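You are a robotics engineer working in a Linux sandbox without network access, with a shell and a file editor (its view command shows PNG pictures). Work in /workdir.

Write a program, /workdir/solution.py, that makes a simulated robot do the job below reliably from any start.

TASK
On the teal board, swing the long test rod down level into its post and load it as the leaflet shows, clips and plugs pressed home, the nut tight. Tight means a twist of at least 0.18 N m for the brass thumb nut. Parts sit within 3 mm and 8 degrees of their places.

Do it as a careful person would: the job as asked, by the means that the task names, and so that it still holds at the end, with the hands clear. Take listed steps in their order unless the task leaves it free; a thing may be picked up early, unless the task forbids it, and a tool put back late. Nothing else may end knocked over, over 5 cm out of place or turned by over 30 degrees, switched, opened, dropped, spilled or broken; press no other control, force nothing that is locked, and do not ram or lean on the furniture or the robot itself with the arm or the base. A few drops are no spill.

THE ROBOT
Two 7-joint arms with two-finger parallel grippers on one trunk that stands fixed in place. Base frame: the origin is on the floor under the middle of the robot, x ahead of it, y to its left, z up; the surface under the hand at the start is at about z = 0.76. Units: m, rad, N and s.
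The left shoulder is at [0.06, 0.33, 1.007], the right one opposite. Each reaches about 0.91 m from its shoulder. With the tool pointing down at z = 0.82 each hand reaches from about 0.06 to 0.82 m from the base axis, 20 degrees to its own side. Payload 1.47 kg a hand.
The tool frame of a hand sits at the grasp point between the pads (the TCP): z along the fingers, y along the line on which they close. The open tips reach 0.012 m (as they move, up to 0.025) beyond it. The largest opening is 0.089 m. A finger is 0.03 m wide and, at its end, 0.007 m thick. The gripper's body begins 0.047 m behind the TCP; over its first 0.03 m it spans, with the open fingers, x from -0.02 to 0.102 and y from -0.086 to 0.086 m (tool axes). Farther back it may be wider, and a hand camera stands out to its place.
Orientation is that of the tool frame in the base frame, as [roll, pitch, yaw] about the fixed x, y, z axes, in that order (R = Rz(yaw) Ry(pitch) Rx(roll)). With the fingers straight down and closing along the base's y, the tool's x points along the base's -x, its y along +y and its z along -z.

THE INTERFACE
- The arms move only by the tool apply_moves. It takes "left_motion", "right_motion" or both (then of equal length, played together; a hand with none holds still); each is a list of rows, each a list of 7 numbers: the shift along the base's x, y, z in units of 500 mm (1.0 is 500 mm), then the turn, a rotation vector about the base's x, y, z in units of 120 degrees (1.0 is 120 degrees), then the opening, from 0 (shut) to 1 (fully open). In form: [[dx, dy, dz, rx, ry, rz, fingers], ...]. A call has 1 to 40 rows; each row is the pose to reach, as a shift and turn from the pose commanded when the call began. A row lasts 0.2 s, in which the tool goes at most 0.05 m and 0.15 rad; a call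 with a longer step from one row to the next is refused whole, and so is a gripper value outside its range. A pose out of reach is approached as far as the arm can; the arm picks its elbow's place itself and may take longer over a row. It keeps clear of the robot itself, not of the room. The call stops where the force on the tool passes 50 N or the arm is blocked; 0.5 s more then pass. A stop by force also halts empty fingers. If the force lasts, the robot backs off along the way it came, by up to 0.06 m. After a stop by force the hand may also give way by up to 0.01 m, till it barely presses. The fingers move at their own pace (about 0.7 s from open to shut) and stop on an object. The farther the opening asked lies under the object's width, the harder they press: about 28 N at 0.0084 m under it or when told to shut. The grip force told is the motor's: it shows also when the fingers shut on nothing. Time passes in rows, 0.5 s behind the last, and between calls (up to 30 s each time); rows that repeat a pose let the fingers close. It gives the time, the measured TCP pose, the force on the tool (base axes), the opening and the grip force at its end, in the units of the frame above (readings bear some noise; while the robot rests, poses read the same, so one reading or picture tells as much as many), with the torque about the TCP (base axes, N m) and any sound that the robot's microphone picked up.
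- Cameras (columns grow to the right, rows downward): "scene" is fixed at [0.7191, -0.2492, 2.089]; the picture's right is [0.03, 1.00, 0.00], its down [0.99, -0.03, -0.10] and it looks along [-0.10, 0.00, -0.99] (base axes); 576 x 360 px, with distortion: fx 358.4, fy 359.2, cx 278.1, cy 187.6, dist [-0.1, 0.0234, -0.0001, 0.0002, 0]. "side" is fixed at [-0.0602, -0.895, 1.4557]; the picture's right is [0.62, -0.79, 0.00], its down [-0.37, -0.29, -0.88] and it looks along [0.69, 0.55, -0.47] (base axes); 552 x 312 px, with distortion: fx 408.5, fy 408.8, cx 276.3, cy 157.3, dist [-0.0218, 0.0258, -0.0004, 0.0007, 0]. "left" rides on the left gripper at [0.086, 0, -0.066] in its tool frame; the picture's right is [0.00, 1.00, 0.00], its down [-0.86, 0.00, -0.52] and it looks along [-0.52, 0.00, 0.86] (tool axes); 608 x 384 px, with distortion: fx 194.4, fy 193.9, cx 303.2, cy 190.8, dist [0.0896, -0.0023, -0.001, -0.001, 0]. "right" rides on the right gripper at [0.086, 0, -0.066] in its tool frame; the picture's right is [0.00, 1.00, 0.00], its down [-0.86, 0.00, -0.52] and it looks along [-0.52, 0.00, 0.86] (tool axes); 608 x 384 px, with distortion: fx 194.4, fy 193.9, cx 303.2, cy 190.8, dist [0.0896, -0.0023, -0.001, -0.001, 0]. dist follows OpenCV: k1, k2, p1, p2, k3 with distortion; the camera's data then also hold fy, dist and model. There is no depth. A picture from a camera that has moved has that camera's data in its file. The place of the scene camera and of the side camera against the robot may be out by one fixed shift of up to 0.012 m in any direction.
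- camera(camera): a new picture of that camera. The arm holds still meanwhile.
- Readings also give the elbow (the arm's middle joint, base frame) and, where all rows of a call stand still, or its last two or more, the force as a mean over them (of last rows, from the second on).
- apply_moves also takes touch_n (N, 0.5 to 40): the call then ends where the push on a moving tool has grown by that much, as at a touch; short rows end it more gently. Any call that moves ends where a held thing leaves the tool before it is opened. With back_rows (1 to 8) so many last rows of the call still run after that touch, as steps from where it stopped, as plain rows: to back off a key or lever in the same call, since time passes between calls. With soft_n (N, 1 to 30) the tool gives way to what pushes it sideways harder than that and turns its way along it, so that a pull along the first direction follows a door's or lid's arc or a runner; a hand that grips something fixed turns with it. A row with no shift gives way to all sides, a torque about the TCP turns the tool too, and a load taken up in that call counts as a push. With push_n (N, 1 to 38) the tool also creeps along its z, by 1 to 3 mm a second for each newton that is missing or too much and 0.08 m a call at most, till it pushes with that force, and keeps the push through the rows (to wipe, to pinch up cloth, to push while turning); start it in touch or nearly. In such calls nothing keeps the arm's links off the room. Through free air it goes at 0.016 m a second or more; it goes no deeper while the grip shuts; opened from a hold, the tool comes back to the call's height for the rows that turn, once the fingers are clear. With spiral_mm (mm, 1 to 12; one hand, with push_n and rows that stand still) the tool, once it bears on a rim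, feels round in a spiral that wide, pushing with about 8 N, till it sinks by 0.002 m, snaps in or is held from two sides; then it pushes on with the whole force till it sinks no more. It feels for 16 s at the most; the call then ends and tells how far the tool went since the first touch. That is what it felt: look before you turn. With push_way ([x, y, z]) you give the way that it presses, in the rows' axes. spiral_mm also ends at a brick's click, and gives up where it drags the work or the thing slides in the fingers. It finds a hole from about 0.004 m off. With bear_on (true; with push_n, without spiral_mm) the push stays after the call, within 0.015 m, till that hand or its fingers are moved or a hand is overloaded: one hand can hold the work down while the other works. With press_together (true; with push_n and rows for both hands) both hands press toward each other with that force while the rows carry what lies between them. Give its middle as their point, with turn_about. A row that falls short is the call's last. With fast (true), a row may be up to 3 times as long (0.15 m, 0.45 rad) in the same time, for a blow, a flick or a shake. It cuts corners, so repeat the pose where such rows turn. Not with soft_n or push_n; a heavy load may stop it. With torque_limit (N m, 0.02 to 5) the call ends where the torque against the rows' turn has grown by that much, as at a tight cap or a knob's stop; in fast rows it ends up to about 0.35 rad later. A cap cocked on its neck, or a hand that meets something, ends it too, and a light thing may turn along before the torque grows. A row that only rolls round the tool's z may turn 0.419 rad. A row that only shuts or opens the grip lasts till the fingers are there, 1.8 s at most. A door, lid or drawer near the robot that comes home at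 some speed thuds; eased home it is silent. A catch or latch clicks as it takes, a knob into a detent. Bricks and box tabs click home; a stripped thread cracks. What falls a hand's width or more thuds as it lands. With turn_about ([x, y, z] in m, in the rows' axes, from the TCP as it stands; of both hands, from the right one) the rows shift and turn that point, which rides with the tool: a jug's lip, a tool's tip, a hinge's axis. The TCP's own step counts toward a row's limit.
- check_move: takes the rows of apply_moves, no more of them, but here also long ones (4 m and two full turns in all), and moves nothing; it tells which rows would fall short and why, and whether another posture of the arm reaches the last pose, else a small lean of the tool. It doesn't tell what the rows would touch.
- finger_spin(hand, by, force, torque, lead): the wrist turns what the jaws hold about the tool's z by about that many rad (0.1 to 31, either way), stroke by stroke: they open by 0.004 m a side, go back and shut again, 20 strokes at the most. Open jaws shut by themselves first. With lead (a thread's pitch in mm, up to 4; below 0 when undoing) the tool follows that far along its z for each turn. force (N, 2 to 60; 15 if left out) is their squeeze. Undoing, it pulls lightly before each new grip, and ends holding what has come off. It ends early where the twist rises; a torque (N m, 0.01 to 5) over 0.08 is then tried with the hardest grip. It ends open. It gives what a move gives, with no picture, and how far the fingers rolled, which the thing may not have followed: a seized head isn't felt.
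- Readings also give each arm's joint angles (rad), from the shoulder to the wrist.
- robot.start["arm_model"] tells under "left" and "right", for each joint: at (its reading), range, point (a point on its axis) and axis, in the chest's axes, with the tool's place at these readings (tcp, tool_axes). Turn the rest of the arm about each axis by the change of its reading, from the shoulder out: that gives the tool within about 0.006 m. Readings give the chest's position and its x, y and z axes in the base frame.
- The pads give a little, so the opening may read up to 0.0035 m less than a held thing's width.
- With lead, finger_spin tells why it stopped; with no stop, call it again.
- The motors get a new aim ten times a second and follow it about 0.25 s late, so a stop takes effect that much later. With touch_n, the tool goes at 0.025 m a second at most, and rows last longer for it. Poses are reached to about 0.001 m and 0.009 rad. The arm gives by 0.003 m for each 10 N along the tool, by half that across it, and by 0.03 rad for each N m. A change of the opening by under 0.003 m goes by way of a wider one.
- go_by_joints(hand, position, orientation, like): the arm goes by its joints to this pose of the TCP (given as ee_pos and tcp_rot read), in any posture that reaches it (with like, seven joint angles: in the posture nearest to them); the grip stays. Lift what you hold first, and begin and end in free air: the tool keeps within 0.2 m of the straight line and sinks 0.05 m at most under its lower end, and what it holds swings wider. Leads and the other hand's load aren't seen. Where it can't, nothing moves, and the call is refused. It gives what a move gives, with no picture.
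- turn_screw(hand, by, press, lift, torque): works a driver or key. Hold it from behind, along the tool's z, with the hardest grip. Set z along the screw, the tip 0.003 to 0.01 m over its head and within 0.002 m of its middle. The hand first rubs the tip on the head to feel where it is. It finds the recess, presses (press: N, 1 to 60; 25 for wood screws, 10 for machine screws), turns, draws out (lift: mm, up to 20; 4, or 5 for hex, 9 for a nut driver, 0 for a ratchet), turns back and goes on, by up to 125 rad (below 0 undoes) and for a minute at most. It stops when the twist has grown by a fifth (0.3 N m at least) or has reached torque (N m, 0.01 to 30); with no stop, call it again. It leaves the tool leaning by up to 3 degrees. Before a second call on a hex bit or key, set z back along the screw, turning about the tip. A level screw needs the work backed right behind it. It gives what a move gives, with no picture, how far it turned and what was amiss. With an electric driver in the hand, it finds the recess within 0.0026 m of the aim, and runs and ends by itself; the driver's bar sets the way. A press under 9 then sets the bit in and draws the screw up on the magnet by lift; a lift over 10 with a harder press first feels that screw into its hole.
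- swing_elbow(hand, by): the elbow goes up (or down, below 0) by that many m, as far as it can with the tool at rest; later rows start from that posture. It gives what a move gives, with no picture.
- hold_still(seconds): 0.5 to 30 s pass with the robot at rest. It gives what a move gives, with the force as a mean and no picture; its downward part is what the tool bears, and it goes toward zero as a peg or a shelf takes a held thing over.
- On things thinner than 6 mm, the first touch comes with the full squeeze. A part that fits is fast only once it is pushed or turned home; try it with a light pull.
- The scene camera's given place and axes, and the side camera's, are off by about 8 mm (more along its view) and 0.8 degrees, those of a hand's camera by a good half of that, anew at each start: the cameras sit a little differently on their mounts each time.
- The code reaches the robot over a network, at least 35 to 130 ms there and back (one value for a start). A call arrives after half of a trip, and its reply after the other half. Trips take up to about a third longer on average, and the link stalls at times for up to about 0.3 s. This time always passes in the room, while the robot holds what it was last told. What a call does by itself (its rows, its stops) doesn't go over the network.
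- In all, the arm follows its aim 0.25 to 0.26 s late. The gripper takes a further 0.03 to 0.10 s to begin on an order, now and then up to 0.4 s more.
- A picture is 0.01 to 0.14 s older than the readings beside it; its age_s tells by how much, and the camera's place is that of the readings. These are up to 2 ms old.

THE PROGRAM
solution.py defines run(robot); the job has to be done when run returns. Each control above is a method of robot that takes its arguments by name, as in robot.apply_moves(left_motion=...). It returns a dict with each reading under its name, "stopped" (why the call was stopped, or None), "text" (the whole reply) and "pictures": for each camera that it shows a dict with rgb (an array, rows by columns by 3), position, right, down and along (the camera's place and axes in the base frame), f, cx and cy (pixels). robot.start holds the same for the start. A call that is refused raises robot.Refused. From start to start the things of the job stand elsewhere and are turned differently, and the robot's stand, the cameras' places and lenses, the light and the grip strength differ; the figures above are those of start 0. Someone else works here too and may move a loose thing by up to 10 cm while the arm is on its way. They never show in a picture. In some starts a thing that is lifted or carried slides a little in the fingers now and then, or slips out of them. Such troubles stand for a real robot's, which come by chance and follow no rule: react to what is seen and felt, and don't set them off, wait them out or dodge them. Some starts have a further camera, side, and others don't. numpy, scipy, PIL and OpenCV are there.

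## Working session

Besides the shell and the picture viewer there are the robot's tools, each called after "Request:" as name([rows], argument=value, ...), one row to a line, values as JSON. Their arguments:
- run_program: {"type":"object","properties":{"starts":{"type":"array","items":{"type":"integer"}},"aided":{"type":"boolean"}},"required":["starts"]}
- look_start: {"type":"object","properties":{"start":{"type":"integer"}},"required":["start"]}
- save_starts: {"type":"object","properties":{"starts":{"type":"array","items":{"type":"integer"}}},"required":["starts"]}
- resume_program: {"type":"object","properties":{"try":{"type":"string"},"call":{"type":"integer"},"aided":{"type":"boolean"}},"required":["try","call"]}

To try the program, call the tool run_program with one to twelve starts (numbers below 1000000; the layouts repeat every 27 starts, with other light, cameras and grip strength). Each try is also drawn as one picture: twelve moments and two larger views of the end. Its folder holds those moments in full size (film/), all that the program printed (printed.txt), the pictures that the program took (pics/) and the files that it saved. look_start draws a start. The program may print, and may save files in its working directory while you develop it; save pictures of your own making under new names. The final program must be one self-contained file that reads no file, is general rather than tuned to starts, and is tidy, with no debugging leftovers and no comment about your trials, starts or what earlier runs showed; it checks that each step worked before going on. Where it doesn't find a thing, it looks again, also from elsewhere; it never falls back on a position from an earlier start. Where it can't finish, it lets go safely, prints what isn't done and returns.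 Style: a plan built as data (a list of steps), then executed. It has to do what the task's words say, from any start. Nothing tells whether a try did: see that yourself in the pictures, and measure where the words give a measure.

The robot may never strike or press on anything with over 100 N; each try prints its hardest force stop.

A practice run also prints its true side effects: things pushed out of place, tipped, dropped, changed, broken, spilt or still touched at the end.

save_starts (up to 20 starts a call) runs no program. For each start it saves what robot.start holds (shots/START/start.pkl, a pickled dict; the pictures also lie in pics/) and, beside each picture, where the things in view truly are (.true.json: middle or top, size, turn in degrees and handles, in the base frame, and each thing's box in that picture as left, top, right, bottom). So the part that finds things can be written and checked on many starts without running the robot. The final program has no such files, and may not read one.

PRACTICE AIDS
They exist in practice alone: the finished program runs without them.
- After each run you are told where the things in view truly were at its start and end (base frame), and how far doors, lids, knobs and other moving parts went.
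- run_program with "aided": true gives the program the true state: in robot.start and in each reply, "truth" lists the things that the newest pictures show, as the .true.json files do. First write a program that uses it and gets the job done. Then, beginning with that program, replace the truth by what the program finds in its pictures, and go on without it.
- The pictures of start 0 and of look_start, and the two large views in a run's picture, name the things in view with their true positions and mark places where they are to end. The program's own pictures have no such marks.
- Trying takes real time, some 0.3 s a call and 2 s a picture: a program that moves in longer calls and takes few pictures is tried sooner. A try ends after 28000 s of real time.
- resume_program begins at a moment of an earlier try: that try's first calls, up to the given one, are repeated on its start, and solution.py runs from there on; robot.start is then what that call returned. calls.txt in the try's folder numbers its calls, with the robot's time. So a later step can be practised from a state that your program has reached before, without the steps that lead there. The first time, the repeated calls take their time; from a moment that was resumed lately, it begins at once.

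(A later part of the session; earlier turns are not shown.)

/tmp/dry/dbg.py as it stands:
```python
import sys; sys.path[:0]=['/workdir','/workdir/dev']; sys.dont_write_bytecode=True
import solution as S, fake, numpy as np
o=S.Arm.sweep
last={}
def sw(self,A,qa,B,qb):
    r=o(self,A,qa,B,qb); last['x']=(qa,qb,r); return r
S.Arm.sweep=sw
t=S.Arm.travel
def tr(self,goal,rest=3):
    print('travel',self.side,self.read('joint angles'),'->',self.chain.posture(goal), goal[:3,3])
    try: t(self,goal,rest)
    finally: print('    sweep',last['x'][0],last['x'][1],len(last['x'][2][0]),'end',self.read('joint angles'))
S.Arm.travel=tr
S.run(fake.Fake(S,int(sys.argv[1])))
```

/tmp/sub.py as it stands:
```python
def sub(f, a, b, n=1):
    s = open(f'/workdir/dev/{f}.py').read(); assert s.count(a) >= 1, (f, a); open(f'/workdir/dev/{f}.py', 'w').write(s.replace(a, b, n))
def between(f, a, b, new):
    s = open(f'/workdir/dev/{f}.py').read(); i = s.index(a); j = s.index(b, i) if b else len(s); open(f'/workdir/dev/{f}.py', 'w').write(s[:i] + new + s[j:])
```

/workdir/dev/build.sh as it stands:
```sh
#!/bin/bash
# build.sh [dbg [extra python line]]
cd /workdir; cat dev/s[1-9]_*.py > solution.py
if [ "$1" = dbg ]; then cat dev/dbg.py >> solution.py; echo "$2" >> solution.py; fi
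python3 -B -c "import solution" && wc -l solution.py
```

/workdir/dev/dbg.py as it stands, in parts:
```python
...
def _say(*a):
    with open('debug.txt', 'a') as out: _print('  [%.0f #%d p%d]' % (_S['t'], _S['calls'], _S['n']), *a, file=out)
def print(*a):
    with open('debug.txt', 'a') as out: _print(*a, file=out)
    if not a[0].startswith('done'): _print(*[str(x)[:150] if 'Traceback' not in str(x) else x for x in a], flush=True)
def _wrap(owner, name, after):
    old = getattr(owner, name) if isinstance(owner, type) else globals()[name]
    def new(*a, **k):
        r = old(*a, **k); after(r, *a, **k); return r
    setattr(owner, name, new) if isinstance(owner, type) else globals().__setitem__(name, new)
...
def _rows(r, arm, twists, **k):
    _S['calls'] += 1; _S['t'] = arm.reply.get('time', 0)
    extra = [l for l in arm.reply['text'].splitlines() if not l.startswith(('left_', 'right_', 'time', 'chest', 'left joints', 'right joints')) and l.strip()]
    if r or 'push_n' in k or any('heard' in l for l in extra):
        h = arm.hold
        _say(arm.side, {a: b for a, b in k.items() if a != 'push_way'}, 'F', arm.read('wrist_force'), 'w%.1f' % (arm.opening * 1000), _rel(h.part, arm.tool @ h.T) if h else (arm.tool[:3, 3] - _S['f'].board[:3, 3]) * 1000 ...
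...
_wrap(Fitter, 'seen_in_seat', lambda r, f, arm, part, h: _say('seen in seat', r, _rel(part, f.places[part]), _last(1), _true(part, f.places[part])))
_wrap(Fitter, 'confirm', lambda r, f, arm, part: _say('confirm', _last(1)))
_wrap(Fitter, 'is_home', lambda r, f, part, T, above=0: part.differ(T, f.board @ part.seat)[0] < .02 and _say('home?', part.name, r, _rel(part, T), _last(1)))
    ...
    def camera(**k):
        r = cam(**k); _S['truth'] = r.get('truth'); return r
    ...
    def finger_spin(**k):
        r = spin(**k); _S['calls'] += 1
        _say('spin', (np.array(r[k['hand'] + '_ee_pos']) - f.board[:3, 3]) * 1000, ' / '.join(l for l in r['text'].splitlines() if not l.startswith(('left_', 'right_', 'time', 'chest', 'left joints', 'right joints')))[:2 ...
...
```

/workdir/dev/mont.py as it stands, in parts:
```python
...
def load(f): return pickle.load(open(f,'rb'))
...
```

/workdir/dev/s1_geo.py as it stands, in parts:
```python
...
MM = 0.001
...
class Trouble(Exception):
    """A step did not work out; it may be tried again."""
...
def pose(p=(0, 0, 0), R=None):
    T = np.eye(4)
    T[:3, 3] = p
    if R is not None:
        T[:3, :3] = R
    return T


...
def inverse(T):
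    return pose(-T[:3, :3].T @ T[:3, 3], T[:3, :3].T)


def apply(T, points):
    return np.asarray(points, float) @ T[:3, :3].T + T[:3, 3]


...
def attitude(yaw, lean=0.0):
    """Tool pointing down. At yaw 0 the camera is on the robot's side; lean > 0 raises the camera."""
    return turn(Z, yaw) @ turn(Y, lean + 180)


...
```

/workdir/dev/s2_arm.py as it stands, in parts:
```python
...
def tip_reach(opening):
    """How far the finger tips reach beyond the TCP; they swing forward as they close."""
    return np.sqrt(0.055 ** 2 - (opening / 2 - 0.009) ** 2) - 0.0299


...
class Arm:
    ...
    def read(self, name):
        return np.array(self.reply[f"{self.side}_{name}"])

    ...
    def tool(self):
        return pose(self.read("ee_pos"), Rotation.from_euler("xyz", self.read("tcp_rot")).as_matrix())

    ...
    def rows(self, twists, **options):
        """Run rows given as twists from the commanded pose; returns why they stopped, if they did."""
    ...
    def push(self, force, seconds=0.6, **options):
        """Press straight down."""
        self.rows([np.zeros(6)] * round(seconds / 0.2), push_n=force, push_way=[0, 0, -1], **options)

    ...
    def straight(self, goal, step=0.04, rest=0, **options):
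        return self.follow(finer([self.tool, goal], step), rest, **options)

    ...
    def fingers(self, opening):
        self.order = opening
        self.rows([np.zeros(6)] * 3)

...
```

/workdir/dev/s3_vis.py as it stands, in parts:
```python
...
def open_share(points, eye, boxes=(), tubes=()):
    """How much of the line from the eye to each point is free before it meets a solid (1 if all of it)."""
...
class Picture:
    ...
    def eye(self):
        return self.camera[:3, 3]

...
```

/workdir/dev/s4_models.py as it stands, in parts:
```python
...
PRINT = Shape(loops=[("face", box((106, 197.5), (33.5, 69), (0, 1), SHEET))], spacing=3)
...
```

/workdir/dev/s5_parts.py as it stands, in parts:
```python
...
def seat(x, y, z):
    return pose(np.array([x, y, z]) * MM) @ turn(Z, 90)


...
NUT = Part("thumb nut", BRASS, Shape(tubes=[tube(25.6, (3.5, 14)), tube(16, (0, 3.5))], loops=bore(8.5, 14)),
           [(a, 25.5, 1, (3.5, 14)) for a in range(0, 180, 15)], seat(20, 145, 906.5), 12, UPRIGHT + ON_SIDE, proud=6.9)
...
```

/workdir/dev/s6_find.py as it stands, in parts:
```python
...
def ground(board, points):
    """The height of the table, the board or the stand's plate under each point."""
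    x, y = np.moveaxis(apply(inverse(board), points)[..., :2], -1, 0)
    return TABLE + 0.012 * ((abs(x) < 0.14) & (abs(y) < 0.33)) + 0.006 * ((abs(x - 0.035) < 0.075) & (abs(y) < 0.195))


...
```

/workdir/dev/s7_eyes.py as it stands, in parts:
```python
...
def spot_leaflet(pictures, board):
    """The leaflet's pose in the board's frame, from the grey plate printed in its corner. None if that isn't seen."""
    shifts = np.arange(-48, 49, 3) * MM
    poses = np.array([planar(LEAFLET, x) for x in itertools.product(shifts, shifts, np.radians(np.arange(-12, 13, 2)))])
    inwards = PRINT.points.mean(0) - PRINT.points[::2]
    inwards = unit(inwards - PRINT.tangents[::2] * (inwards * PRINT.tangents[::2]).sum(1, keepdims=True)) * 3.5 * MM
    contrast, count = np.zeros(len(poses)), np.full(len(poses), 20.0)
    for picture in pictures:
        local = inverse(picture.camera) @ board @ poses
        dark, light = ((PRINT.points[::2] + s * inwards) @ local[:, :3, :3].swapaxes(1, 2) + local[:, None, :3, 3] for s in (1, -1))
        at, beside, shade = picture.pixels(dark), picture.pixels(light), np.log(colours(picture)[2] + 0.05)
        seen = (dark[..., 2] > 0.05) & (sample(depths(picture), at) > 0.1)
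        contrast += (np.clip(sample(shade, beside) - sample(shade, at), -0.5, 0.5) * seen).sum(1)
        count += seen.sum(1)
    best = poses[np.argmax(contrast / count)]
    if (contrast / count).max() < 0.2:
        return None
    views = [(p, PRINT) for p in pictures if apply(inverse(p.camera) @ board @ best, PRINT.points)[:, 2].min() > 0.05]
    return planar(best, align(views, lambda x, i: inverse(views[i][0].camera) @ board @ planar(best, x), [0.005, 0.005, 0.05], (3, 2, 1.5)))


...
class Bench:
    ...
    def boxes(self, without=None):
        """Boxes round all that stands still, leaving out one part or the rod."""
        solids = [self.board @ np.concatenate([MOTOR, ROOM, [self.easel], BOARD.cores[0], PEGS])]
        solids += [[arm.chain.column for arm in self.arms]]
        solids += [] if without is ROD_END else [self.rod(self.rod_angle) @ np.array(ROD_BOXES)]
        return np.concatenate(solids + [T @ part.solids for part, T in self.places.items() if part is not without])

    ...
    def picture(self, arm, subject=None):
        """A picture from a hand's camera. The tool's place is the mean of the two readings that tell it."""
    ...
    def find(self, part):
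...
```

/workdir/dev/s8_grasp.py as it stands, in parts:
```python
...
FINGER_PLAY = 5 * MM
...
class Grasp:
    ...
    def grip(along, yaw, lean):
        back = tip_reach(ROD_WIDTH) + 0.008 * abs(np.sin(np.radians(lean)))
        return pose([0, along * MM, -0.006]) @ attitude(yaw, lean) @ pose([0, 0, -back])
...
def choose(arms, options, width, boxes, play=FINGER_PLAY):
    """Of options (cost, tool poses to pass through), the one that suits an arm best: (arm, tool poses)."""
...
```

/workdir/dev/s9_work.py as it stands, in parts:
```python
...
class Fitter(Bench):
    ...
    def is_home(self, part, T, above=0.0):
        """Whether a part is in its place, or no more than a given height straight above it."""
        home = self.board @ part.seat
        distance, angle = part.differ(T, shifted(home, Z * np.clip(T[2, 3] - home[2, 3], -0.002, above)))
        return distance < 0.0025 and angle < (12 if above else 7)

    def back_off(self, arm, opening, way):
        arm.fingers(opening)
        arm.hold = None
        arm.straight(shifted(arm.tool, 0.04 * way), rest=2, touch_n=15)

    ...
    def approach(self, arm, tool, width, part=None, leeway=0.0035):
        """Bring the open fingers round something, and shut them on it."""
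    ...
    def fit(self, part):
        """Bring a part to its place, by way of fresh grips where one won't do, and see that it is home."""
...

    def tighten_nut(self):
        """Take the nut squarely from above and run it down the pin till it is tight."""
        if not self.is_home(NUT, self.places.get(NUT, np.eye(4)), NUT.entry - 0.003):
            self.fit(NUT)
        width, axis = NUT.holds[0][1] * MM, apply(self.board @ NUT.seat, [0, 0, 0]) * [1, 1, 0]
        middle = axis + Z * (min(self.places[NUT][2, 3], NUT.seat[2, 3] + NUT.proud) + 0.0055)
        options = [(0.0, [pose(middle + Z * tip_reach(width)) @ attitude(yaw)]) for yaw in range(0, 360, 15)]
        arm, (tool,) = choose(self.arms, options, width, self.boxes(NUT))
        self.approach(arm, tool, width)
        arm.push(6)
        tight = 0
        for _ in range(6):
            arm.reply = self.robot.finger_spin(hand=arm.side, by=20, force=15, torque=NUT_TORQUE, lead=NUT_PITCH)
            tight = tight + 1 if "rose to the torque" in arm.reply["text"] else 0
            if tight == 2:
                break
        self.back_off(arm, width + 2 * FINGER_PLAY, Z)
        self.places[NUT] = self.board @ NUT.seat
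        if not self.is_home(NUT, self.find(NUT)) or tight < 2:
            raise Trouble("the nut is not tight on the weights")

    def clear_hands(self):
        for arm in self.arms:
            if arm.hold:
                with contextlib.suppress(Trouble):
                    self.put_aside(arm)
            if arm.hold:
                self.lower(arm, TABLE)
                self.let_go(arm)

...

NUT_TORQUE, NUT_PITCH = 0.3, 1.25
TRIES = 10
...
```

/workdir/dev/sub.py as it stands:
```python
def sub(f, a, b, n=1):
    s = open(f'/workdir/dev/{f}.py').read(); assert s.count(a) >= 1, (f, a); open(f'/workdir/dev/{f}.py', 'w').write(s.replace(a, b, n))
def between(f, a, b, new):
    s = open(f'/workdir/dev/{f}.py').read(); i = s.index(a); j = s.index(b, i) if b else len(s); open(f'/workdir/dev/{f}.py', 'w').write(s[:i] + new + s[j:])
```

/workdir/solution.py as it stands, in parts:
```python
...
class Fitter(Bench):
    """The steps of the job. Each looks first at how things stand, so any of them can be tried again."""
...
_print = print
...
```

```bash
cd /workdir; cat dev/s6_find.py
```

```text
# ---------------------------------------------------------------- finding parts in pictures

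SIDES = np.array([turn(axis, angle)[:3, :3] for axis, angle in ((X, 0), (X, 90), (Y, 90), (X, 180))])
TABLE_AREA = (-0.18, 0.33), (-0.52, 0.54)


@per_picture
def depths(picture):
    """For each pixel, how far the camera can see (along its axis) before one of the blockers."""
    rows, columns = np.array(picture.rgb.shape[:2]) // 4
    rays = picture.rays(np.dstack(np.meshgrid(np.arange(columns), np.arange(rows))) * 4 + 1.5)
    far = open_share(picture.eye + rays, picture.eye, picture.blockers) * (rays @ picture.camera[:3, 2])
    far = cv2.resize(np.float32(far).reshape(rows, columns), picture.rgb.shape[1::-1], interpolation=cv2.INTER_NEAREST)
    return cv2.copyMakeBorder(far[2:-2, 2:-2], 2, 2, 2, 2, cv2.BORDER_CONSTANT, value=0)


def gradients(image):
    return (cv2.Sobel(image, cv2.CV_32F, 1 - i, i, scale=1 / 8) for i in (0, 1))


@per_picture
def strange_edges(picture):
    """The edges that nothing known explains, as strength times (cos, sin) of twice their direction. Soft shadows don't count."""
    gx, gy = gradients(picture.tones)
    doubled = np.dstack([(gx * gx - gy * gy).sum(2), 2 * (gx * gy).sum(2)])
    power = np.hypot(doubled[..., 0], doubled[..., 1]) + 1e-6
    slope = np.sqrt(power)
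    noise = 1.5 * np.median(slope)
    strength = ramp(slope, noise, noise + 5) * ramp(slope / cv2.dilate(slope, np.ones((3, 3))), 0.55, 0.9)
    blurred = np.sqrt(sum((g * g).sum(2) for g in gradients(cv2.GaussianBlur(picture.tones, (0, 0), 2))))
    strength *= ramp(blurred / slope, 0.85, 0.65)
    for shape, T in picture.known:
        _, at, normals, _ = contour(picture, shape, T)
        along = normals[:, ::-1] * [1, -1] * 0.6 * shape.spacing * picture.focal[0] / np.linalg.norm(picture.eye - T[:3, 3] - shape.points.mean(0))
        cv2.polylines(strength, np.int32(np.round(np.stack([at - along, at + along], 1))), False, 0, 2)
    return doubled * (strength / power)[..., None]


@per_picture
def edge_field(picture, blur):
    field = cv2.GaussianBlur(strange_edges(picture), (0, 0), blur) * (1.5 * blur)
    return field / np.maximum(np.hypot(field[..., :1], field[..., 1:]), 1)


@per_picture
def clutter(picture):
    """A layer that is high at strange edges of things darker or lighter than what lies around them."""
    brightness = colours(picture)[2]
    around = cv2.medianBlur(np.uint8(np.clip(brightness, 0, 2) * 120), 31) / np.float32(120)
    unlike = cv2.dilate(ramp(np.abs(np.log((brightness + 0.03) / (around + 0.03))), 0.15, 0.4), np.ones((3, 3)))
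    return np.hypot(*np.moveaxis(strange_edges(picture), -1, 0)) * unlike * (depths(picture) > 0.08)


@functools.lru_cache(None)
def outlines(part, count=96):
    """Directions all round a part, and for each so many of its visible edge points, their steps and silhouette flags."""
    k = np.arange(500) + 0.5
    z = 1 - k / 250
    directions = np.c_[np.sqrt(1 - z * z) * np.cos(2.4 * k), np.sqrt(1 - z * z) * np.sin(2.4 * k), z]
    table = []
    for direction in directions:
        points, tangents, out, rim = part.shape.outline(part.middle + 0.17 * direction)
        steps = tangents * np.sign((np.cross(tangents, direction) * out).sum(1, keepdims=True))
        picks = np.int32((np.arange(count) + 0.5) * len(points) / count)
        table.append(np.c_[points, steps * part.shape.spacing * len(points) / count, rim][picks])
    return np.float32(directions), np.float32(table)


def support(picture, edges, local, blur, colour=None):
    """For each camera-frame pose with its table of edges: the length (pixels) that the picture bears out, and that in view."""
    turned = np.float32(local[:, :3, :3].swapaxes(1, 2))
    points, steps, rim = edges[..., :3] @ turned + np.float32(local[:, None, :3, 3]), edges[..., 3:6] @ turned, edges[..., 6]
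    at, depth = picture.pixels(points), np.maximum(points[..., 2], 1e-3)
    ny, nx = (s * (steps[..., i] - points[..., i] / depth * steps[..., 2]) / depth * picture.focal[i] for i, s in ((0, 1), (1, -1)))
    length = np.hypot(nx, ny) + 1e-6
    nx, ny = nx / length, ny / length
    length *= (sample(depths(picture), at) > depth - 0.004) * (0.6 + 0.4 * rim)
    field = sample(edge_field(picture, blur), at)
    found = field[..., 0] * (nx * nx - ny * ny) + field[..., 1] * 2 * nx * ny
    if colour:
        paint, reach = cv2.GaussianBlur(colour(picture), (0, 0), 0.7 * blur), np.stack([nx, ny], -1) * (1 + blur)
        found = 0.6 * found + 0.8 * rim * (sample(paint, at - reach) - sample(paint, at + reach))
    return (found * length).sum(1), length.sum(1)


def match(pictures, part, poses, tolerance, stride=1):
    """How well the pictures show a part in each of these poses: a score, and the share of its edges that they bear out."""
    directions, table = outlines(part)
    found, length = np.zeros(len(poses)), np.zeros(len(poses))
    for picture in pictures:
        local = inverse(picture.camera) @ poses
        middles = local[:, :3, :3] @ part.middle + local[:, :3, 3]
        seen = np.nonzero(picture.inside(picture.pixels(middles), -20) & (middles[:, 2] > 0.02))[0]
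        if len(seen):
            blur = max(1.0, round(tolerance * picture.focal[0] / np.median(middles[seen, 2]) * 2) / 2)
            for i in range(0, len(seen), 4000):
                some = seen[i:i + 4000]
                facing = np.argmax(np.float32(-middles[some, None] @ local[some, :3, :3])[:, 0] @ directions.T, 1)
                got = support(picture, table[facing, ::stride], local[some], min(blur, 6.0), part.colour)
                found[some] += got[0] * stride
                length[some] += got[1] * stride
    return found - 0.25 * length, found / (length + 20)


def ground(board, points):
    """The height of the table, the board or the stand's plate under each point."""
    x, y = np.moveaxis(apply(inverse(board), points)[..., :2], -1, 0)
    return TABLE + 0.012 * ((abs(x) < 0.14) & (abs(y) < 0.33)) + 0.006 * ((abs(x - 0.035) < 0.075) & (abs(y) < 0.195))


def stirred(part, poses, twists):
    """Poses of a part, moved by twists[:, :3] and turned about its middle by twists[:, 3:]."""
    out = np.tile(np.eye(4), (len(twists), 1, 1))
    out[:, :3, :3] = Rotation.from_rotvec(twists[:, 3:]).as_matrix() @ poses[..., :3, :3]
    out[:, :3, 3] = poses[..., :3, 3] + twists[:, :3] + (poses[..., :3, :3] - out[:, :3, :3]) @ part.middle
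    return out


def resting(part, board, poses):
    """Poses of a part, raised or lowered till it touches the ground."""
    hull = part.shape.hull[::len(part.shape.hull) // 60] @ poses[:, :3, :3].swapaxes(1, 2) + poses[:, None, :3, 3]
    out = poses.copy()
    out[:, 2, 3] += (ground(board, hull) - hull[..., 2]).max(1)
    return out


def likely_spots(pictures, part, board, area, taken):
    """The points in an area of the board's frame where the pictures show most of a part's colour, or of strange edges."""
    cell = 0.004
    x, y = np.meshgrid(*(np.arange(*span, cell) for span in area))
    points = apply(board, np.dstack([x, y, 0 * x]))
    points[..., 2] = ground(board, points) + 0.011
    votes, views = np.zeros(x.shape), np.full(x.shape, 0.3)
    for picture in pictures:
        local = apply(inverse(picture.camera), points)
        at, depth = picture.pixels(local), np.maximum(local[..., 2], 1e-3)
        weight = (sample(depths(picture), at) > depth) * (depth > 0.02) * np.minimum(1, 0.3 / depth) ** 2
        shown = weight * sample(cv2.blur((part.colour or clutter)(picture), (3, 3)), at)
        shown, weight = (cv2.GaussianBlur(layer, (0, 0), 0.007 / cell) for layer in (shown, weight))
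        votes += np.sqrt(shown * weight)
        views += weight
    heat = (votes / views) ** 2
    for middle in taken:
        heat[np.linalg.norm((points - middle) * [1, 1, 0.5], axis=2) < 0.023] = 0
    warm = heat > max(0.002, (0.3 if part.colour else 0.05) * heat.max())
    return points[warm][np.argsort(-heat[warm])][:1000]


def distinct(part, poses, scores, count, size):
    """The best poses, no two of them alike within about this size (m)."""
    order = np.argsort(-scores)[:30 * count]
    length = poses[order, :3, 0] * (not part.is_round)
    marks = np.c_[poses[order, :3, :3] @ part.middle + poses[order, :3, 3], 0.015 * poses[order, :3, 2],
                  0.008 * (length[:, :, None] * length[:, None]).reshape(-1, 9)]
    kept = []
    while len(order) and len(kept) < count:
        kept.append(order[0])
        far = np.linalg.norm(marks - marks[0], axis=1) > size
        order, marks = order[far], marks[far]
    return poses[kept]


def climb(pictures, part, poses, vary):
    """The few best poses that ever finer random trials reach from these; vary(poses, twists) makes the trials."""
    rng = np.random.default_rng(0)
    for tolerance, keep, trials in ((3.0, 60, 60), (2.2, 24, 100), (1.4, 10, 200), (0.9, 6, 0)):
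        scores = match(pictures, part, poses, tolerance * MM, 2 if tolerance > 2 else 1)[0]
        poses = distinct(part, poses, scores, keep, 0.003 + tolerance * MM)
        if trials:
            poses = np.repeat(poses, trials, 0)
            sizes = tolerance * MM * rng.choice([0, 0.4, 1], (len(poses), 1), p=[0.05, 0.45, 0.5])
            poses = vary(poses, rng.normal(size=(len(poses), 6)) * sizes * [1, 1, 1, 50, 50, 50])
    return poses


def search(pictures, part, board, spots):
    """The poses in which a part may lie on the ground near the spots, the likeliest first."""
    rng = np.random.default_rng(0)
    count = np.clip(60 * len(spots), 8000, 20000 if part.colour else 60000)
    yaws = Rotation.from_euler("z", rng.uniform(0, 2 * np.pi, (count, 1))).as_matrix()
    poses = np.tile(np.eye(4), (count, 1, 1))
    poses[:, :3, :3] = yaws @ SIDES[rng.choice(4, count, p=[0.4, 0.35, 0.2, 0.05])]
    poses[:, :3, 3] = np.resize(spots, (count, 3)) - poses[:, :3, :3] @ part.middle
    leans = rng.normal(size=(count, 3)) * rng.choice([0, 0.45], (count, 1), p=[0.6, 0.4])

    def vary(poses, twists):
        twists[::2, 3:5] = 0
        return resting(part, board, stirred(part, poses, twists))
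    return climb(pictures, part, resting(part, board, stirred(part, poses, np.c_[rng.normal(0, 0.003, (count, 3)), leans])), vary)


def sharpen(pictures, part, T, spread=(0.002,) * 3 + (0.1,) * 3, axes=np.eye(3)):
    """A part's pose, fitted closely to the edges in the pictures; spread: how free it is along and about the axes."""
    def moved(x):
        return nudged(T @ pose(part.middle), np.r_[axes @ x[:3], axes @ x[3:]]) @ pose(-part.middle)
    return moved(align([(p, part.shape) for p in pictures], lambda x, i: inverse(pictures[i].camera) @ moved(x), spread, (3, 2, 1.5, 1.5)))


def flattened(pictures, part, board, T):
    """The pose in which a part lies flat on the ground, if T is nearly that; else None."""
    k = 2 if part.is_round else np.argmax(np.abs(T[2, :3]))
    lean = np.cross(T[:3, k] * np.sign(T[2, k]), Z)
    flat = resting(part, board, stirred(part, T, np.r_[0, 0, 0, lean][None]))[0]
    if np.linalg.norm(lean) > 0.13 or part.differ(flat, T)[0] > 0.004:
        return None
    return sharpen(pictures, part, flat, (0.002, 0.002, 1e-6, 1e-6, 1e-6, 0.1))


def in_seat(pictures, part, board, heights):
    """The pose of a part that stands squarely over its seat, at whichever of these heights the pictures show best."""
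    poses = np.array([shifted(board @ part.seat, height * Z) for height in heights])
    T = poses[np.argmax(match(pictures, part, poses, 0.8 * MM)[0])]
    close = sharpen(pictures, part, T, (0.0005, 0.0005) + (1e-6,) * 4)
    return close if part.differ(close, T)[0] < 0.002 else T


def best_fit(pictures, part, board, spots, guess):
    """The pose of a part, on the ground near the spots or anywhere near the guess, that close pictures show best."""
    twists = np.random.default_rng(0).normal(size=(3000, 6)) * np.linspace(0, 1, 3000)[:, None] * ([0.007] * 3 + [0.25] * 3)
    poses = list(climb(pictures, part, stirred(part, guess, twists), functools.partial(stirred, part))[:1])
    poses += list(search(pictures, part, board, spots)[:3]) if len(spots) else []
    poses = [sharpen(pictures, part, T) for T in poses]
    best = poses[np.argmax(match(pictures, part, np.array(poses), 0.6 * MM)[0])]
    poses.append(sharpen(pictures, part, part.overturned(best)))
    flat = [T for T in (flattened(pictures, part, board, T) for T in poses) if T is not None]
    if np.linalg.norm((best - board @ part.seat)[:2] @ np.r_[part.middle, 1]) < 0.01:
        flat.append(in_seat(pictures, part, board, np.arange(0, part.entry, 0.5 * MM)))
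    scores = match(pictures, part, np.array(flat + poses), 0.6 * MM)[0]
    scores[:len(flat)] *= 1.12
    sunk = (resting(part, board, np.array(flat + poses)) - np.array(flat + poses))[:, 2, 3] > 0.004
    return (flat + poses)[np.argmax(scores - 0.4 * np.abs(scores) * sunk)]


def label_on_top(pictures, part, T):
    """A weight's pose, turned over if need be so that its top is the face with the white print."""
    radius, height = part.shape.hull[:, [0, 2]].max(0)
    angles, radii = np.meshgrid(np.radians(np.arange(0, 360, 3)), np.arange(0.0055, radius - 0.0012, 0.0005))
    ring = np.dstack([radii * np.cos(angles), radii * np.sin(angles), np.full(radii.shape, height)])
    prints = []
    for S, picture in itertools.product((T, part.overturned(T)), pictures):
        points = apply(S, ring)
        if unit(picture.eye - points[0, 0]) @ S[:3, 2] > 0.35 and picture.sees(points.reshape(-1, 3)).mean() > 0.9:
            strokes = ndimage.white_tophat(np.log(sample(picture.rgb.min(2), picture.project(points)) + 10), (13, 1))
            prints.append((ndimage.uniform_filter(strokes, (6, 12), mode="wrap").max(), S))
    contrast, S = max(prints, key=lambda found: found[0], default=(1.0, T if T[2, 2] > 0 else part.overturned(T)))
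    return S if contrast > 0.25 else part.overturned(S)


def fit_in_hand(picture, part, expected):
    """The pose of a part that may have slid and turned between the pads since it had the expected one.

    One picture hardly tells depth, so the part is taken to slide the way it hangs, or else across the view.
    """
    pads, middle = picture.carrier[:3, 1], apply(expected, part.middle)
    across = unit(np.cross(pads, middle - picture.eye))
    slide = unit(Z - pads * pads[2]) if abs(across[2]) > 0.5 else across
    axes = np.column_stack([slide, pads, np.cross(slide, pads)])

    def merit(poses, tolerance):
        middles = poses[:, :3] @ np.r_[part.middle, 1]
        turned = Rotation.from_matrix(poses[:, :3, :3] @ expected[:3, :3].T).magnitude()
        odds = 1 - np.sqrt(np.linalg.norm(middles - middle, axis=1)) - 0.3 * np.sqrt(turned)
        return match([picture], part, poses, tolerance)[0] * np.linalg.norm(middles - picture.eye, axis=1) * odds
    poses = stirred(part, expected, np.array([np.r_[slide * s * MM, pads * np.radians(a)]
                                              for s in np.arange(-15, 15.1, 0.5) for a in range(-36, 37, 2)]))
    starts = [(expected, 1e-6)] + [(T, 0.03) for T in distinct(part, poses, merit(poses, 0.8 * MM), 3, 0.003)]
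    poses = np.array([sharpen([picture], part, T, (0.002, 1e-6, 1e-6, 1e-6, play, 1e-6), axes) for T, play in starts])
    return poses[np.argmax(merit(poses, 0.6 * MM))]


def shown(picture, part, T):
    """How clearly a picture shows a part in a pose: about 1 if it is plainly there, under 0.5 if it isn't."""
    return match([picture], part, T[None], 0.8 * MM)[1][0] / (0.72 if part.colour else 0.41)
```

```bash
cd /workdir; python3 - <<'E'
exec(open('/workdir/dev/sub.py').read())
between('s6_find', '    hull = part.shape.hull[::len', 'def likely_spots', '''    out = poses.copy()
    for some in np.array_split(out, len(out) // 2000 + 1):
        hull = part.shape.hull[::len(part.shape.hull) // 60] @ some[:, :3, :3].swapaxes(1, 2) + some[:, None, :3, 3]
        some[:, 2, 3] += (ground(board, hull) - hull[..., 2]).max(1)
    return out


''')
sub('s6_find', '''    far = open_share(picture.eye + rays, picture.eye, picture.blockers) * (rays @ picture.camera[:3, 2])
''', '''    far = np.concatenate([open_share(picture.eye + some, picture.eye, picture.blockers) for some in np.array_split(rays, 12)])
    far *= rays @ picture.camera[:3, 2]
''')
sub('s6_find', '''            for i in range(0, len(seen), 4000):
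                some = seen[i:i + 4000]
''', '''            for some in np.array_split(seen, len(seen) // 1500 + 1):
''')
sub('s7_eyes', '''        local = inverse(picture.camera) @ board @ poses
        dark, light = ((PRINT.points[::2] + s * inwards) @ local''', '''        local = np.float32(inverse(picture.camera) @ board @ poses)
        dark, light = (np.float32(PRINT.points[::2] + s * inwards) @ local''')
between('s9_work', '    def tighten_nut', '    def clear_hands', '''    def twist_borne(self, arm):
        """The twist (N m) that the thing between the open fingers bears when they turn it on with their hardest grip."""
        opening, back = arm.order, np.outer(np.linspace(0.05, 0.45, 9), np.r_[0, 0, 0, Z])
        arm.rows([*back[2::3], back[-1], back[-1]])
        idle = arm.read("ft_torque")[2]
        arm.fingers(0)
        arm.rows([*-back, -back[-1], -back[-1]], torque_limit=NUT_TORQUE)
        twist = abs(arm.read("ft_torque")[2] - idle)
        arm.fingers(opening)
        return twist

    def tighten_nut(self):
        """Take the nut squarely from above and run it down the pin till it is tight."""
        if not self.is_home(NUT, self.places.get(NUT, np.eye(4)), NUT.entry - 0.003):
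            self.fit(NUT)
        width = NUT.holds[0][1] * MM
        lowest = apply(self.board @ NUT.seat, Z * (0.0055 + tip_reach(width)))
        first = lowest + Z * np.clip(self.places[NUT][2, 3] - NUT.seat[2, 3], 0, NUT.proud)
        arm, (tool,) = choose(self.arms, [(0.0, [pose(first) @ attitude(yaw)]) for yaw in range(0, 360, 15)], width, self.boxes(NUT))
        self.approach(arm, tool, width)
        arm.push(6)
        arm.order, twist = width + 2 * FINGER_PLAY, 0.0
        for _ in range(6):
            arm.reply = self.robot.finger_spin(hand=arm.side, by=16, force=15, torque=NUT_TORQUE, lead=NUT_PITCH)
            arm.straight(pose([*lowest[:2], max(lowest[2], arm.tool[2, 3])], arm.tool[:3, :3]), rest=2)
            twist = self.twist_borne(arm)
            if twist >= TIGHT:
                break
        self.back_off(arm, arm.order, Z)
        self.places[NUT] = self.board @ NUT.seat
        if not self.is_home(NUT, self.find(NUT)) or twist < TIGHT:
            raise Trouble("the nut is not tight on the weights")

''')
sub('s9_work', 'NUT_TORQUE, NUT_PITCH = 0.3, 1.25', 'NUT_TORQUE, TIGHT, NUT_PITCH = 0.3, 0.22, 1.25')
sub('dbg', "_wrap(Fitter, 'confirm'", "_wrap(Fitter, 'twist_borne', lambda r, f, arm: _say('twist %.3f' % r, 'J7', arm.read('joint angles')[6]))\n_wrap(Fitter, 'confirm'")
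sub('dbg', "if r or 'push_n' in k or", "if 'torque_limit' in k: _say('torque', arm.read('ft_torque') * 100, arm.read('finger_force'))\n    if r or 'push_n' in k or")
E
python3 dev/m9.py 018_start166; python3 - <<'E'
import pickle
for r, n in (('167', 60), ('187', 59)):
    L = pickle.load(open(f'/workdir/runs/018_start{r}/log.pk', 'rb')); print(r, L[n-1]['calls'], L[n-1]['subject'])
E
sed -n 298,303p runs/018_start167/calls.txt
```

```text
pics           now 42 peak 46 rss 143 0.1s
spot_board     now 49 peak 58 rss 157 0.5s
calibrate      now 71 peak 76 rss 179 1.5s
leaflet        now 74 peak 126 rss 195 0.9s
bubble level   now 117 peak 136 rss 240 5.1s
medium weight  now 129 peak 148 rss 258 2.8s
small weight   now 141 peak 160 rss 268 2.9s
thumb nut      now 147 peak 166 rss 278 3.6s
power plug     now 151 peak 170 rss 284 2.1s
large weight   now 159 peak 180 rss 288 2.9s
weight saddle  now 166 peak 200 rss 282 7.9s
grasps         now 87 peak 88 rss 329 49.7s
plan           now 87 peak 90 rss 330 5.7s
337
167 301 thumb nut
187 299 thumb nut
298 692.7 s apply_moves
299 694.1 s apply_moves
300 696.7 s apply_moves
301 696.8 s camera
302 702.6 s apply_moves
303 704.1 s apply_moves
```

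```bash
cd /workdir; dev/build.sh dbg "RESUME = {'log':'/workdir/runs/018_start167/log.pk','picture':60,'layout':5,'step':9,'until':10}"
```

```text
2123 solution.py
```

Request:
resume_program(try="018_start167", call=301, aided=true)

```text
start 167: the program ran to its end; ended at 4276 s after 422 calls; force stops 0; side effects: none; picture: runs/019_start167/film.png
truly, at the start (base frame, m): large test weight middle [0.604, 0.177, 0.778], turned 107.0 degrees; medium test weight middle [0.389, 0.206, 0.775], turned -104.0 degrees; small test weight middle [0.351, 0.111, 0.775], turned 75.0 degrees; forked rest post middle [0.525, -0.39, 0.814], turned -90.0 degrees; weight saddle middle [0.49, 0.151, 0.807], turned -103.0 degrees; brass thumb nut middle [0.378, -0.394, 0.779], turned -139.0 degrees; clip-on bubble level middle [0.426, -0.446, 0.786], turned 41.0 degrees; power link plug middle [0.523, -0.466, 0.778], turned -28.0 degrees; long test rod middle [0.515, -0.18, 0.977], turned to 54.8 degrees (shut 0.0, open 55.0); torque stand middle [0.53, -0.13, 0.882], turned -90.0 degrees; torque test kit board middle [0.495, -0.13, 0.775], turned -90.0 degrees
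truly, at the end (base frame, m): large test weight middle [0.515, 0.015, 0.879], turned 44.0 degrees; medium test weight middle [0.515, 0.015, 0.891], turned 125.0 degrees; small test weight middle [0.516, 0.015, 0.901], turned 83.0 degrees; forked rest post middle [0.515, -0.055, 0.82], turned 89.0 degrees; weight saddle middle [0.515, 0.015, 0.884], turned -90.0 degrees; brass thumb nut middle [0.515, 0.015, 0.913], turned -151.0 degrees; clip-on bubble level middle [0.515, -0.125, 0.868], turned -90.0 degrees; power link plug middle [0.523, -0.466, 0.778], turned -28.0 degrees; long test rod middle [0.515, -0.118, 0.857], turned to -0.1 degrees (shut 0.0, open 55.0); torque test kit board middle [0.495, -0.13, 0.775], turned -90.0 degrees; torque stand middle [0.53, -0.13, 0.882], turned -90.0 degrees; torque test leaflet middle [0.765, 0.157, 0.893], turned -89.0 degrees; red battery lead middle [0.743, -0.2, 0.88]; red crocodile clip middle [0.808, -0.228, 0.963], turned -85.0 degrees; lead battery middle [0.843, -0.231, 0.908], turned -85.0 degrees; red motor switch middle [0.688, -0.361, 0.878], turned to 12.0 degrees (shut -12.0, open 12.0)
truly, parts that move: long test rod turns from 0 (shut) to 55 (open) degrees: 54.8 at the start, -0.1 to 54.8 on the way, -0.1 at the end; red motor switch turns from -12 (shut) to 12 (open) degrees: 12 at the start, 12 to 12 on the way, 12 at the end; yellow pointer turns from 0 (shut) to 140 (open) degrees: 97 at the start, 97 to 97 on the way, 97 at the end
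trouble (tighten the thumb nut): the nut is not tight on the weights
trouble (tighten the thumb nut): the nut is not tight on the weights
trouble (tighten the thumb nut): the nut is not tight on the weights
trouble (tighten the thumb nut): the nut is not tight on the weights
trouble (tighten the thumb nut): the nut is not tight on the weights
trouble (tighten the thumb nut): the nut is not tight on the weights
trouble (tighten the thumb nut): the nut is not tight on the weights
```

```bash
cd /workdir; cut -c1-250 runs/019_start167/debug.txt | head -60; grep -o "twist [0-9.]* J7" runs/019_start167/debug.txt | awk '{printf "%s ", $2}'
```

```text
  [0 #301 p0] home? thumb nut True seat+[ 0.21 -0.19  8.07] a0.1 
  [720 #313 p0] right {'push_n': 6} F [-2.7 -3.1  7.5] w26.1 [ 20.25 145.52 943.3 ] | 
  [720 #314 p0] spin [ 19.85 144.52 941.1 ] fingers rolled: 16.005 / strokes: 7
  [795 #318 p0] torque [-7. -5. -2.] 21.9
  [796 #319 p0] twist 0.010 J7 -0.257
  [796 #320 p0] spin [ 19.85 144.62 939.3 ] fingers rolled: 16.005 / strokes: 7
  [863 #324 p0] torque [ 5. -5.  3.] 21.6
  [864 #325 p0] twist 0.010 J7 0.009
  [864 #326 p0] spin [ 19.95 144.32 937.3 ] fingers rolled: 8.378 / strokes: 5 / stopped: the twist at the wrist rose to the torque asked for
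  [912 #330 p0] torque [ 1. -6. 10.] 21.9
  [914 #331 p0] twist 0.120 J7 2.321
  [914 #332 p0] spin [ 19.95 145.52 937.  ] fingers rolled: 16.005 / strokes: 6
  [990 #336 p0] torque [-1. -3.  7.] 22.0
  [992 #337 p0] twist 0.070 J7 2.583
  [992 #338 p0] spin [ 19.25 144.92 935.7 ] fingers rolled: 5.62 / strokes: 5 / stopped: the twist at the wrist rose to the torque asked for
  [1049 #342 p0] torque [-2.  2. 17.] 22.1
  [1051 #343 p0] twist 0.150 J7 1.477
  [1051 #344 p0] spin [ 19.55 144.32 936.1 ] fingers rolled: 14.102 / strokes: 6
  [1125 #348 p0] torque [-5.  0. 18.] 22.2
  [1128 #349 p0] twist 0.190 J7 1.916
  [1143 #356 p2] inspect thumb nut seat+[0. 0. 0.] a0.0 -> seat+[-0.5  -0.01  0.5 ] a0.0 1.17,1.14 TRUE-est [ 0.4 -0.2 -1. ] tilt +0
  [1143 #356 p2] home? thumb nut True seat+[-0.5  -0.01  0.5 ] a0.0 1.14
trouble (tighten the thumb nut): the nut is not tight on the weights
  [1143 #356 p2] home? thumb nut True seat+[-0.5  -0.01  0.5 ] a0.0 1.14
  [1162 #366 p2] right {'push_n': 6} F [-2.1 -3.   7.9] w25.6 [ 20.45 145.12 937.  ] | 
  [1162 #367 p2] spin [ 18.75 143.42 936.6 ] fingers rolled: 14.661 / strokes: 6
  [1229 #371 p2] torque [0. 2. 8.] 22.4
  [1231 #372 p2] twist 0.070 J7 2.7
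  [1231 #373 p2] spin [ 19.75 144.42 936.2 ] fingers rolled: 12.566 / strokes: 6
  [1302 #377 p2] torque [ 1. -1.  8.] 22.3
  [1303 #378 p2] twist 0.070 J7 2.7
  [1303 #379 p2] spin [ 19.55 144.32 935.5 ] fingers rolled: 15.708 / strokes: 6
  [1377 #383 p2] torque [ 2. -2. 11.] 21.8
  [1378 #384 p2] twist 0.130 J7 2.691
  [1378 #385 p2] spin [ 19.65 144.82 936.8 ] fingers rolled: 8.674 / strokes: 7
  [1446 #389 p2] torque [-2.  1. 14.] 21.7
  [1447 #390 p2] twist 0.150 J7 1.962
  [1447 #391 p2] spin [ 18.85 145.92 934.9 ] fingers rolled: 16.005 / strokes: 6
  [1525 #395 p2] torque [-1. -4. 10.] 21.3
  [1527 #396 p2] twist 0.090 J7 2.243
  [1527 #397 p2] spin [ 19.55 145.12 936.3 ] fingers rolled: 16.005 / strokes: 6
  [1604 #401 p2] torque [ 1. 13.  7.] 21.8
  [1605 #402 p2] twist 0.090 J7 2.508
  [1620 #409 p4] inspect thumb nut seat+[0. 0. 0.] a0.0 -> seat+[-0.2  0.   0. ] a0.0 1.10,1.06 TRUE-est [ 0.1 -0.2 -0.5] tilt +0
  [1620 #409 p4] home? thumb nut True seat+[-0.2  0.   0. ] a0.0 1.06
trouble (tighten the thumb nut): the nut is not tight on the weights
  [1620 #409 p4] home? thumb nut True seat+[-0.2  0.   0. ] a0.0 1.06
  [1644 #422 p4] right {'push_n': 6} F [-2.3 -1.7  5.7] w25.9 [ 20.15 145.22 936.4 ] | 
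  [1644 #423 p4] spin [ 19.95 145.22 935.  ] fingers rolled: 16.005 / strokes: 7
  [1720 #427 p4] torque [14.  1. -2.] 22.2
  [1721 #428 p4] twist 0.010 J7 0.962
  [1721 #429 p4] spin [ 20.15 145.62 934.2 ] fingers rolled: 14.486 / strokes: 7
  [1789 #433 p4] torque [ 1.  2. 10.] 22.1
  [1791 #434 p4] twist 0.110 J7 2.803
  [1791 #435 p4] spin [ 20.15 145.22 935.4 ] fingers rolled: 15.708 / strokes: 6
  [1865 #439 p4] torque [-1. -7. 13.] 22.0
  [1867 #440 p4] twist 0.120 J7 2.78
  [1867 #441 p4] spin [ 19.85 145.32 935.1 ] fingers rolled: 11.345 / strokes: 7
  [1945 #445 p4] torque [-2.  6. 17.] 22.4
  [1947 #446 p4] twist 0.190 J7 0.593
0.010 0.010 0.120 0.070 0.150 0.190 0.070 0.070 0.130 0.150 0.090 0.090 0.010 0.110 0.120 0.190 0.110 0.170 0.190 0.170 0.100 0.110 0.120 0.170 0.210 0.060 0.090 0.040 0.090 0.170 0.110 0.120 0.140 0.030 0.050 0.040 0.110 0.070 0.130 0.020 0.050 0.110 0.070 0.050 0.240 
```

```bash
cd /workdir; python3 - <<'E'
import pickle, glob, re, numpy as np
for r in sorted(glob.glob('/workdir/runs/01[578]_start*')):
    try: L = pickle.load(open(r + '/log.pk', 'rb')); txt = open(r + '/debug.txt').read()
    except Exception: continue
    F = {s: [e['reply'][s][s + '_finger_force'] for e in L if e['hold'][s] and e['hold'][s][0] == 'thumb nut'] for s in ('left', 'right')}
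    G = {s: [e['reply'][s][s + '_finger_force'] for e in L if e['hold'][s]] for s in ('left', 'right')}
    m = re.findall(r"(left|right) \{'push_n': 6\}.*?w([0-9.]+)", txt)
    sp = re.findall(r"spin \[.*? ([0-9.]+) *\].*?rolled: ([0-9.]+) / strokes: (\d+)(.*)", txt)
    print(r[-12:], m[:1], {s[0]: round(float(np.median(v)), 1) for s, v in G.items() if v}, ' '.join(f"{float(a):.1f}({b}){'T' if 'rose' in c else 'S' if 'slip' in c else ''}" for z, a, b, c in sp[:7]))
E
grep -o "brass thumb nut[^;]*" runs/01[89]_start167/*.txt | head; ls runs/019_start167
```

```text
017_start135 [('left', '25.3')] {'l': 28.0, 'r': 27.9} 15.9(6) 19.0(7) 3.7(5)T 0.4(2)T
017_start136 [('right', '26.1')] {'l': 27.9, 'r': 28.1} 20.0(7) 16.6(6) 1.9(4)T 0.5(2)T
017_start137 [('left', '25.0')] {'l': 27.9, 'r': 27.8} 19.2(7) 18.9(7) 0.0(2)T 0.0(2)T
017_start142 [('left', '25.3')] {'l': 27.7, 'r': 27.9} 16.8(6) 15.7(6) 5.4(4)T 0.5(2)T
017_start143 [] {'l': 27.8} 
017_start146 [('right', '25.8')] {'l': 27.9, 'r': 27.8} 20.0(7) 16.8(6) 1.9(3)T 0.0(2)T
017_start149 [('left', '26.0')] {'l': 25.8, 'r': 25.6} 19.4(7) 15.7(6) 8.0(6)T 1.0(2)T
017_start152 [('left', '25.4')] {'l': 23.9, 'r': 23.9} 19.0(7) 16.4(6) 5.1(8)T 7.0(8) 3.8(5)T 0.9(2)T
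017_start153 [('left', '25.3')] {'l': 23.9, 'r': 23.9} 16.2(6) 15.7(6) 5.9(5)T 4.2(4)T
017_start155 [('right', '25.5')] {'l': 27.7, 'r': 28.1} 20.0(7) 16.6(6) 1.9(4)T 0.0(2)T
017_start157 [('left', '25.6')] {'l': 27.9, 'r': 27.9} 15.9(6) 16.1(6) 5.4(4)T 0.0(2)T
017_start159 [('left', '25.7')] {'l': 27.8, 'r': 27.9} 16.4(6) 15.5(6) 5.9(5)T 0.9(2)T
018_start166 [('left', '25.8')] {'l': 27.8, 'r': 27.6} 19.0(7) 18.9(7) 0.2(2)T 0.0(2)T
018_start167 [('right', '25.9')] {'l': 21.7, 'r': 21.6} 19.0(7) 19.0(7) 3.4(4)S 12.0(7) 16.8(6) 13.3(8)T 14.7(7)
018_start168 [('right', '25.6')] {'l': 27.8, 'r': 27.7} 20.0(7) 16.6(6) 3.6(5)T 0.5(2)T
018_start170 [('left', '25.9')] {'l': 27.8, 'r': 27.7} 18.9(7) 16.1(6) 3.2(4)T 0.0(2)T
018_start171 [('left', '25.6')] {'l': 27.8, 'r': 27.7} 16.1(6) 15.7(6) 6.7(6)T 0.5(2)T
018_start172 [('left', '25.9')] {'l': 23.0, 'r': 22.5} 15.9(6) 15.9(6) 6.3(6)T 2.4(4)T
018_start174 [('right', '25.8')] {'l': 27.9, 'r': 27.9} 20.0(7) 16.6(6) 1.9(3)T 0.0(2)T
018_start181 [('right', '25.7')] {'l': 28.0, 'r': 28.0} 20.0(7) 16.8(6) 7.9(8)T 0.5(2)T
018_start184 [('left', '25.6')] {'l': 27.9, 'r': 28.0} 16.1(6) 15.9(6) 5.4(4)T 0.0(2)T
018_start186 [('left', '25.4')] {'l': 27.9, 'r': 27.4} 19.5(7) 18.0(8)T 0.4(2)T
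018_start187 [('right', '25.9')] {'l': 26.0, 'r': 25.9} 16.6(6) 15.4(6) 10.8(6)T 7.9(9) 12.6(6) 9.3(9) 10.9(8)
calls.txt
debug.txt
film
film.png
log.pk
pics
printed.txt
solution.py
```

```bash
cd /workdir; cat > dev/ex_nut.py <<'E'
def run(robot):
    f = Fitter(robot); arm = f.right; arm.order = .0355
    def nut():
        t = [t for t in robot.camera(camera='right')['truth'] if 'nut' in t['name']]
        return {k: np.round(v, 4) for k, v in t[0].items() if k in ('centre', 'turn', 'turned', 'yaw', 'turn_deg')} if t else None
    def yaw(): return np.degrees(np.arctan2(arm.tool[1, 0], arm.tool[0, 0]))
    _print([t for t in robot.camera(camera='right')['truth'] if 'nut' in t['name']], arm.read('joint angles'), yaw())
    def spin(a, step, **k):
        n = int(np.ceil(abs(a) / step)); return arm.rows(np.outer(np.arange(1, n + 1) * a / n, np.r_[0, 0, 0, -Z]), **k)
    spin(-2.0, .4)
    for step, a, lim in [(.1, 1.2, .16), (.1, 1.2, .2), (.1, 1.2, .24), (.1, 1.2, .3), (.03, .9, .24), (.03, .9, .3), (.4, 1.6, .24), (.4, 1.6, .3), (.4, 1.6, .4)]:
        y0 = yaw(); idle = arm.read('ft_torque')[2]; arm.fingers(0); w = arm.opening; s = spin(a, step, torque_limit=lim); t = arm.read('ft_torque')[2]; w2 = arm.opening
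        d = (y0 - yaw()) % 360; arm.fingers(.0355)
        _print(f'step {step} limit {lim}: turned {d:.0f} stop {s and s[:50]} torque {idle:.2f}->{t:.2f} w {w*1000:.1f} {w2*1000:.1f}', nut(), flush=True)
        spin(-np.radians(d if d < 300 else 0) - 1e-3, .4)
E
dev/build.sh dbg "RESUME = {'log':'/workdir/runs/018_start167/log.pk','picture':60,'layout':5,'step':9,'until':10}"; cat dev/ex_nut.py >> solution.py; sed -n 312,328p runs/019_start167/calls.txt
```

```text
2123 solution.py
312 719.1 s apply_moves
313 720.3 s apply_moves
314 787.5 s finger_spin
315 788.7 s apply_moves
316 790.3 s apply_moves
317 791.8 s apply_moves
318 794.6 s apply_moves
319 796.0 s apply_moves
320 855.2 s finger_spin
321 856.4 s apply_moves
322 858.1 s apply_moves
323 859.9 s apply_moves
324 862.7 s apply_moves
325 864.1 s apply_moves
326 904.0 s finger_spin
327 905.2 s apply_moves
328 906.9 s apply_moves
```

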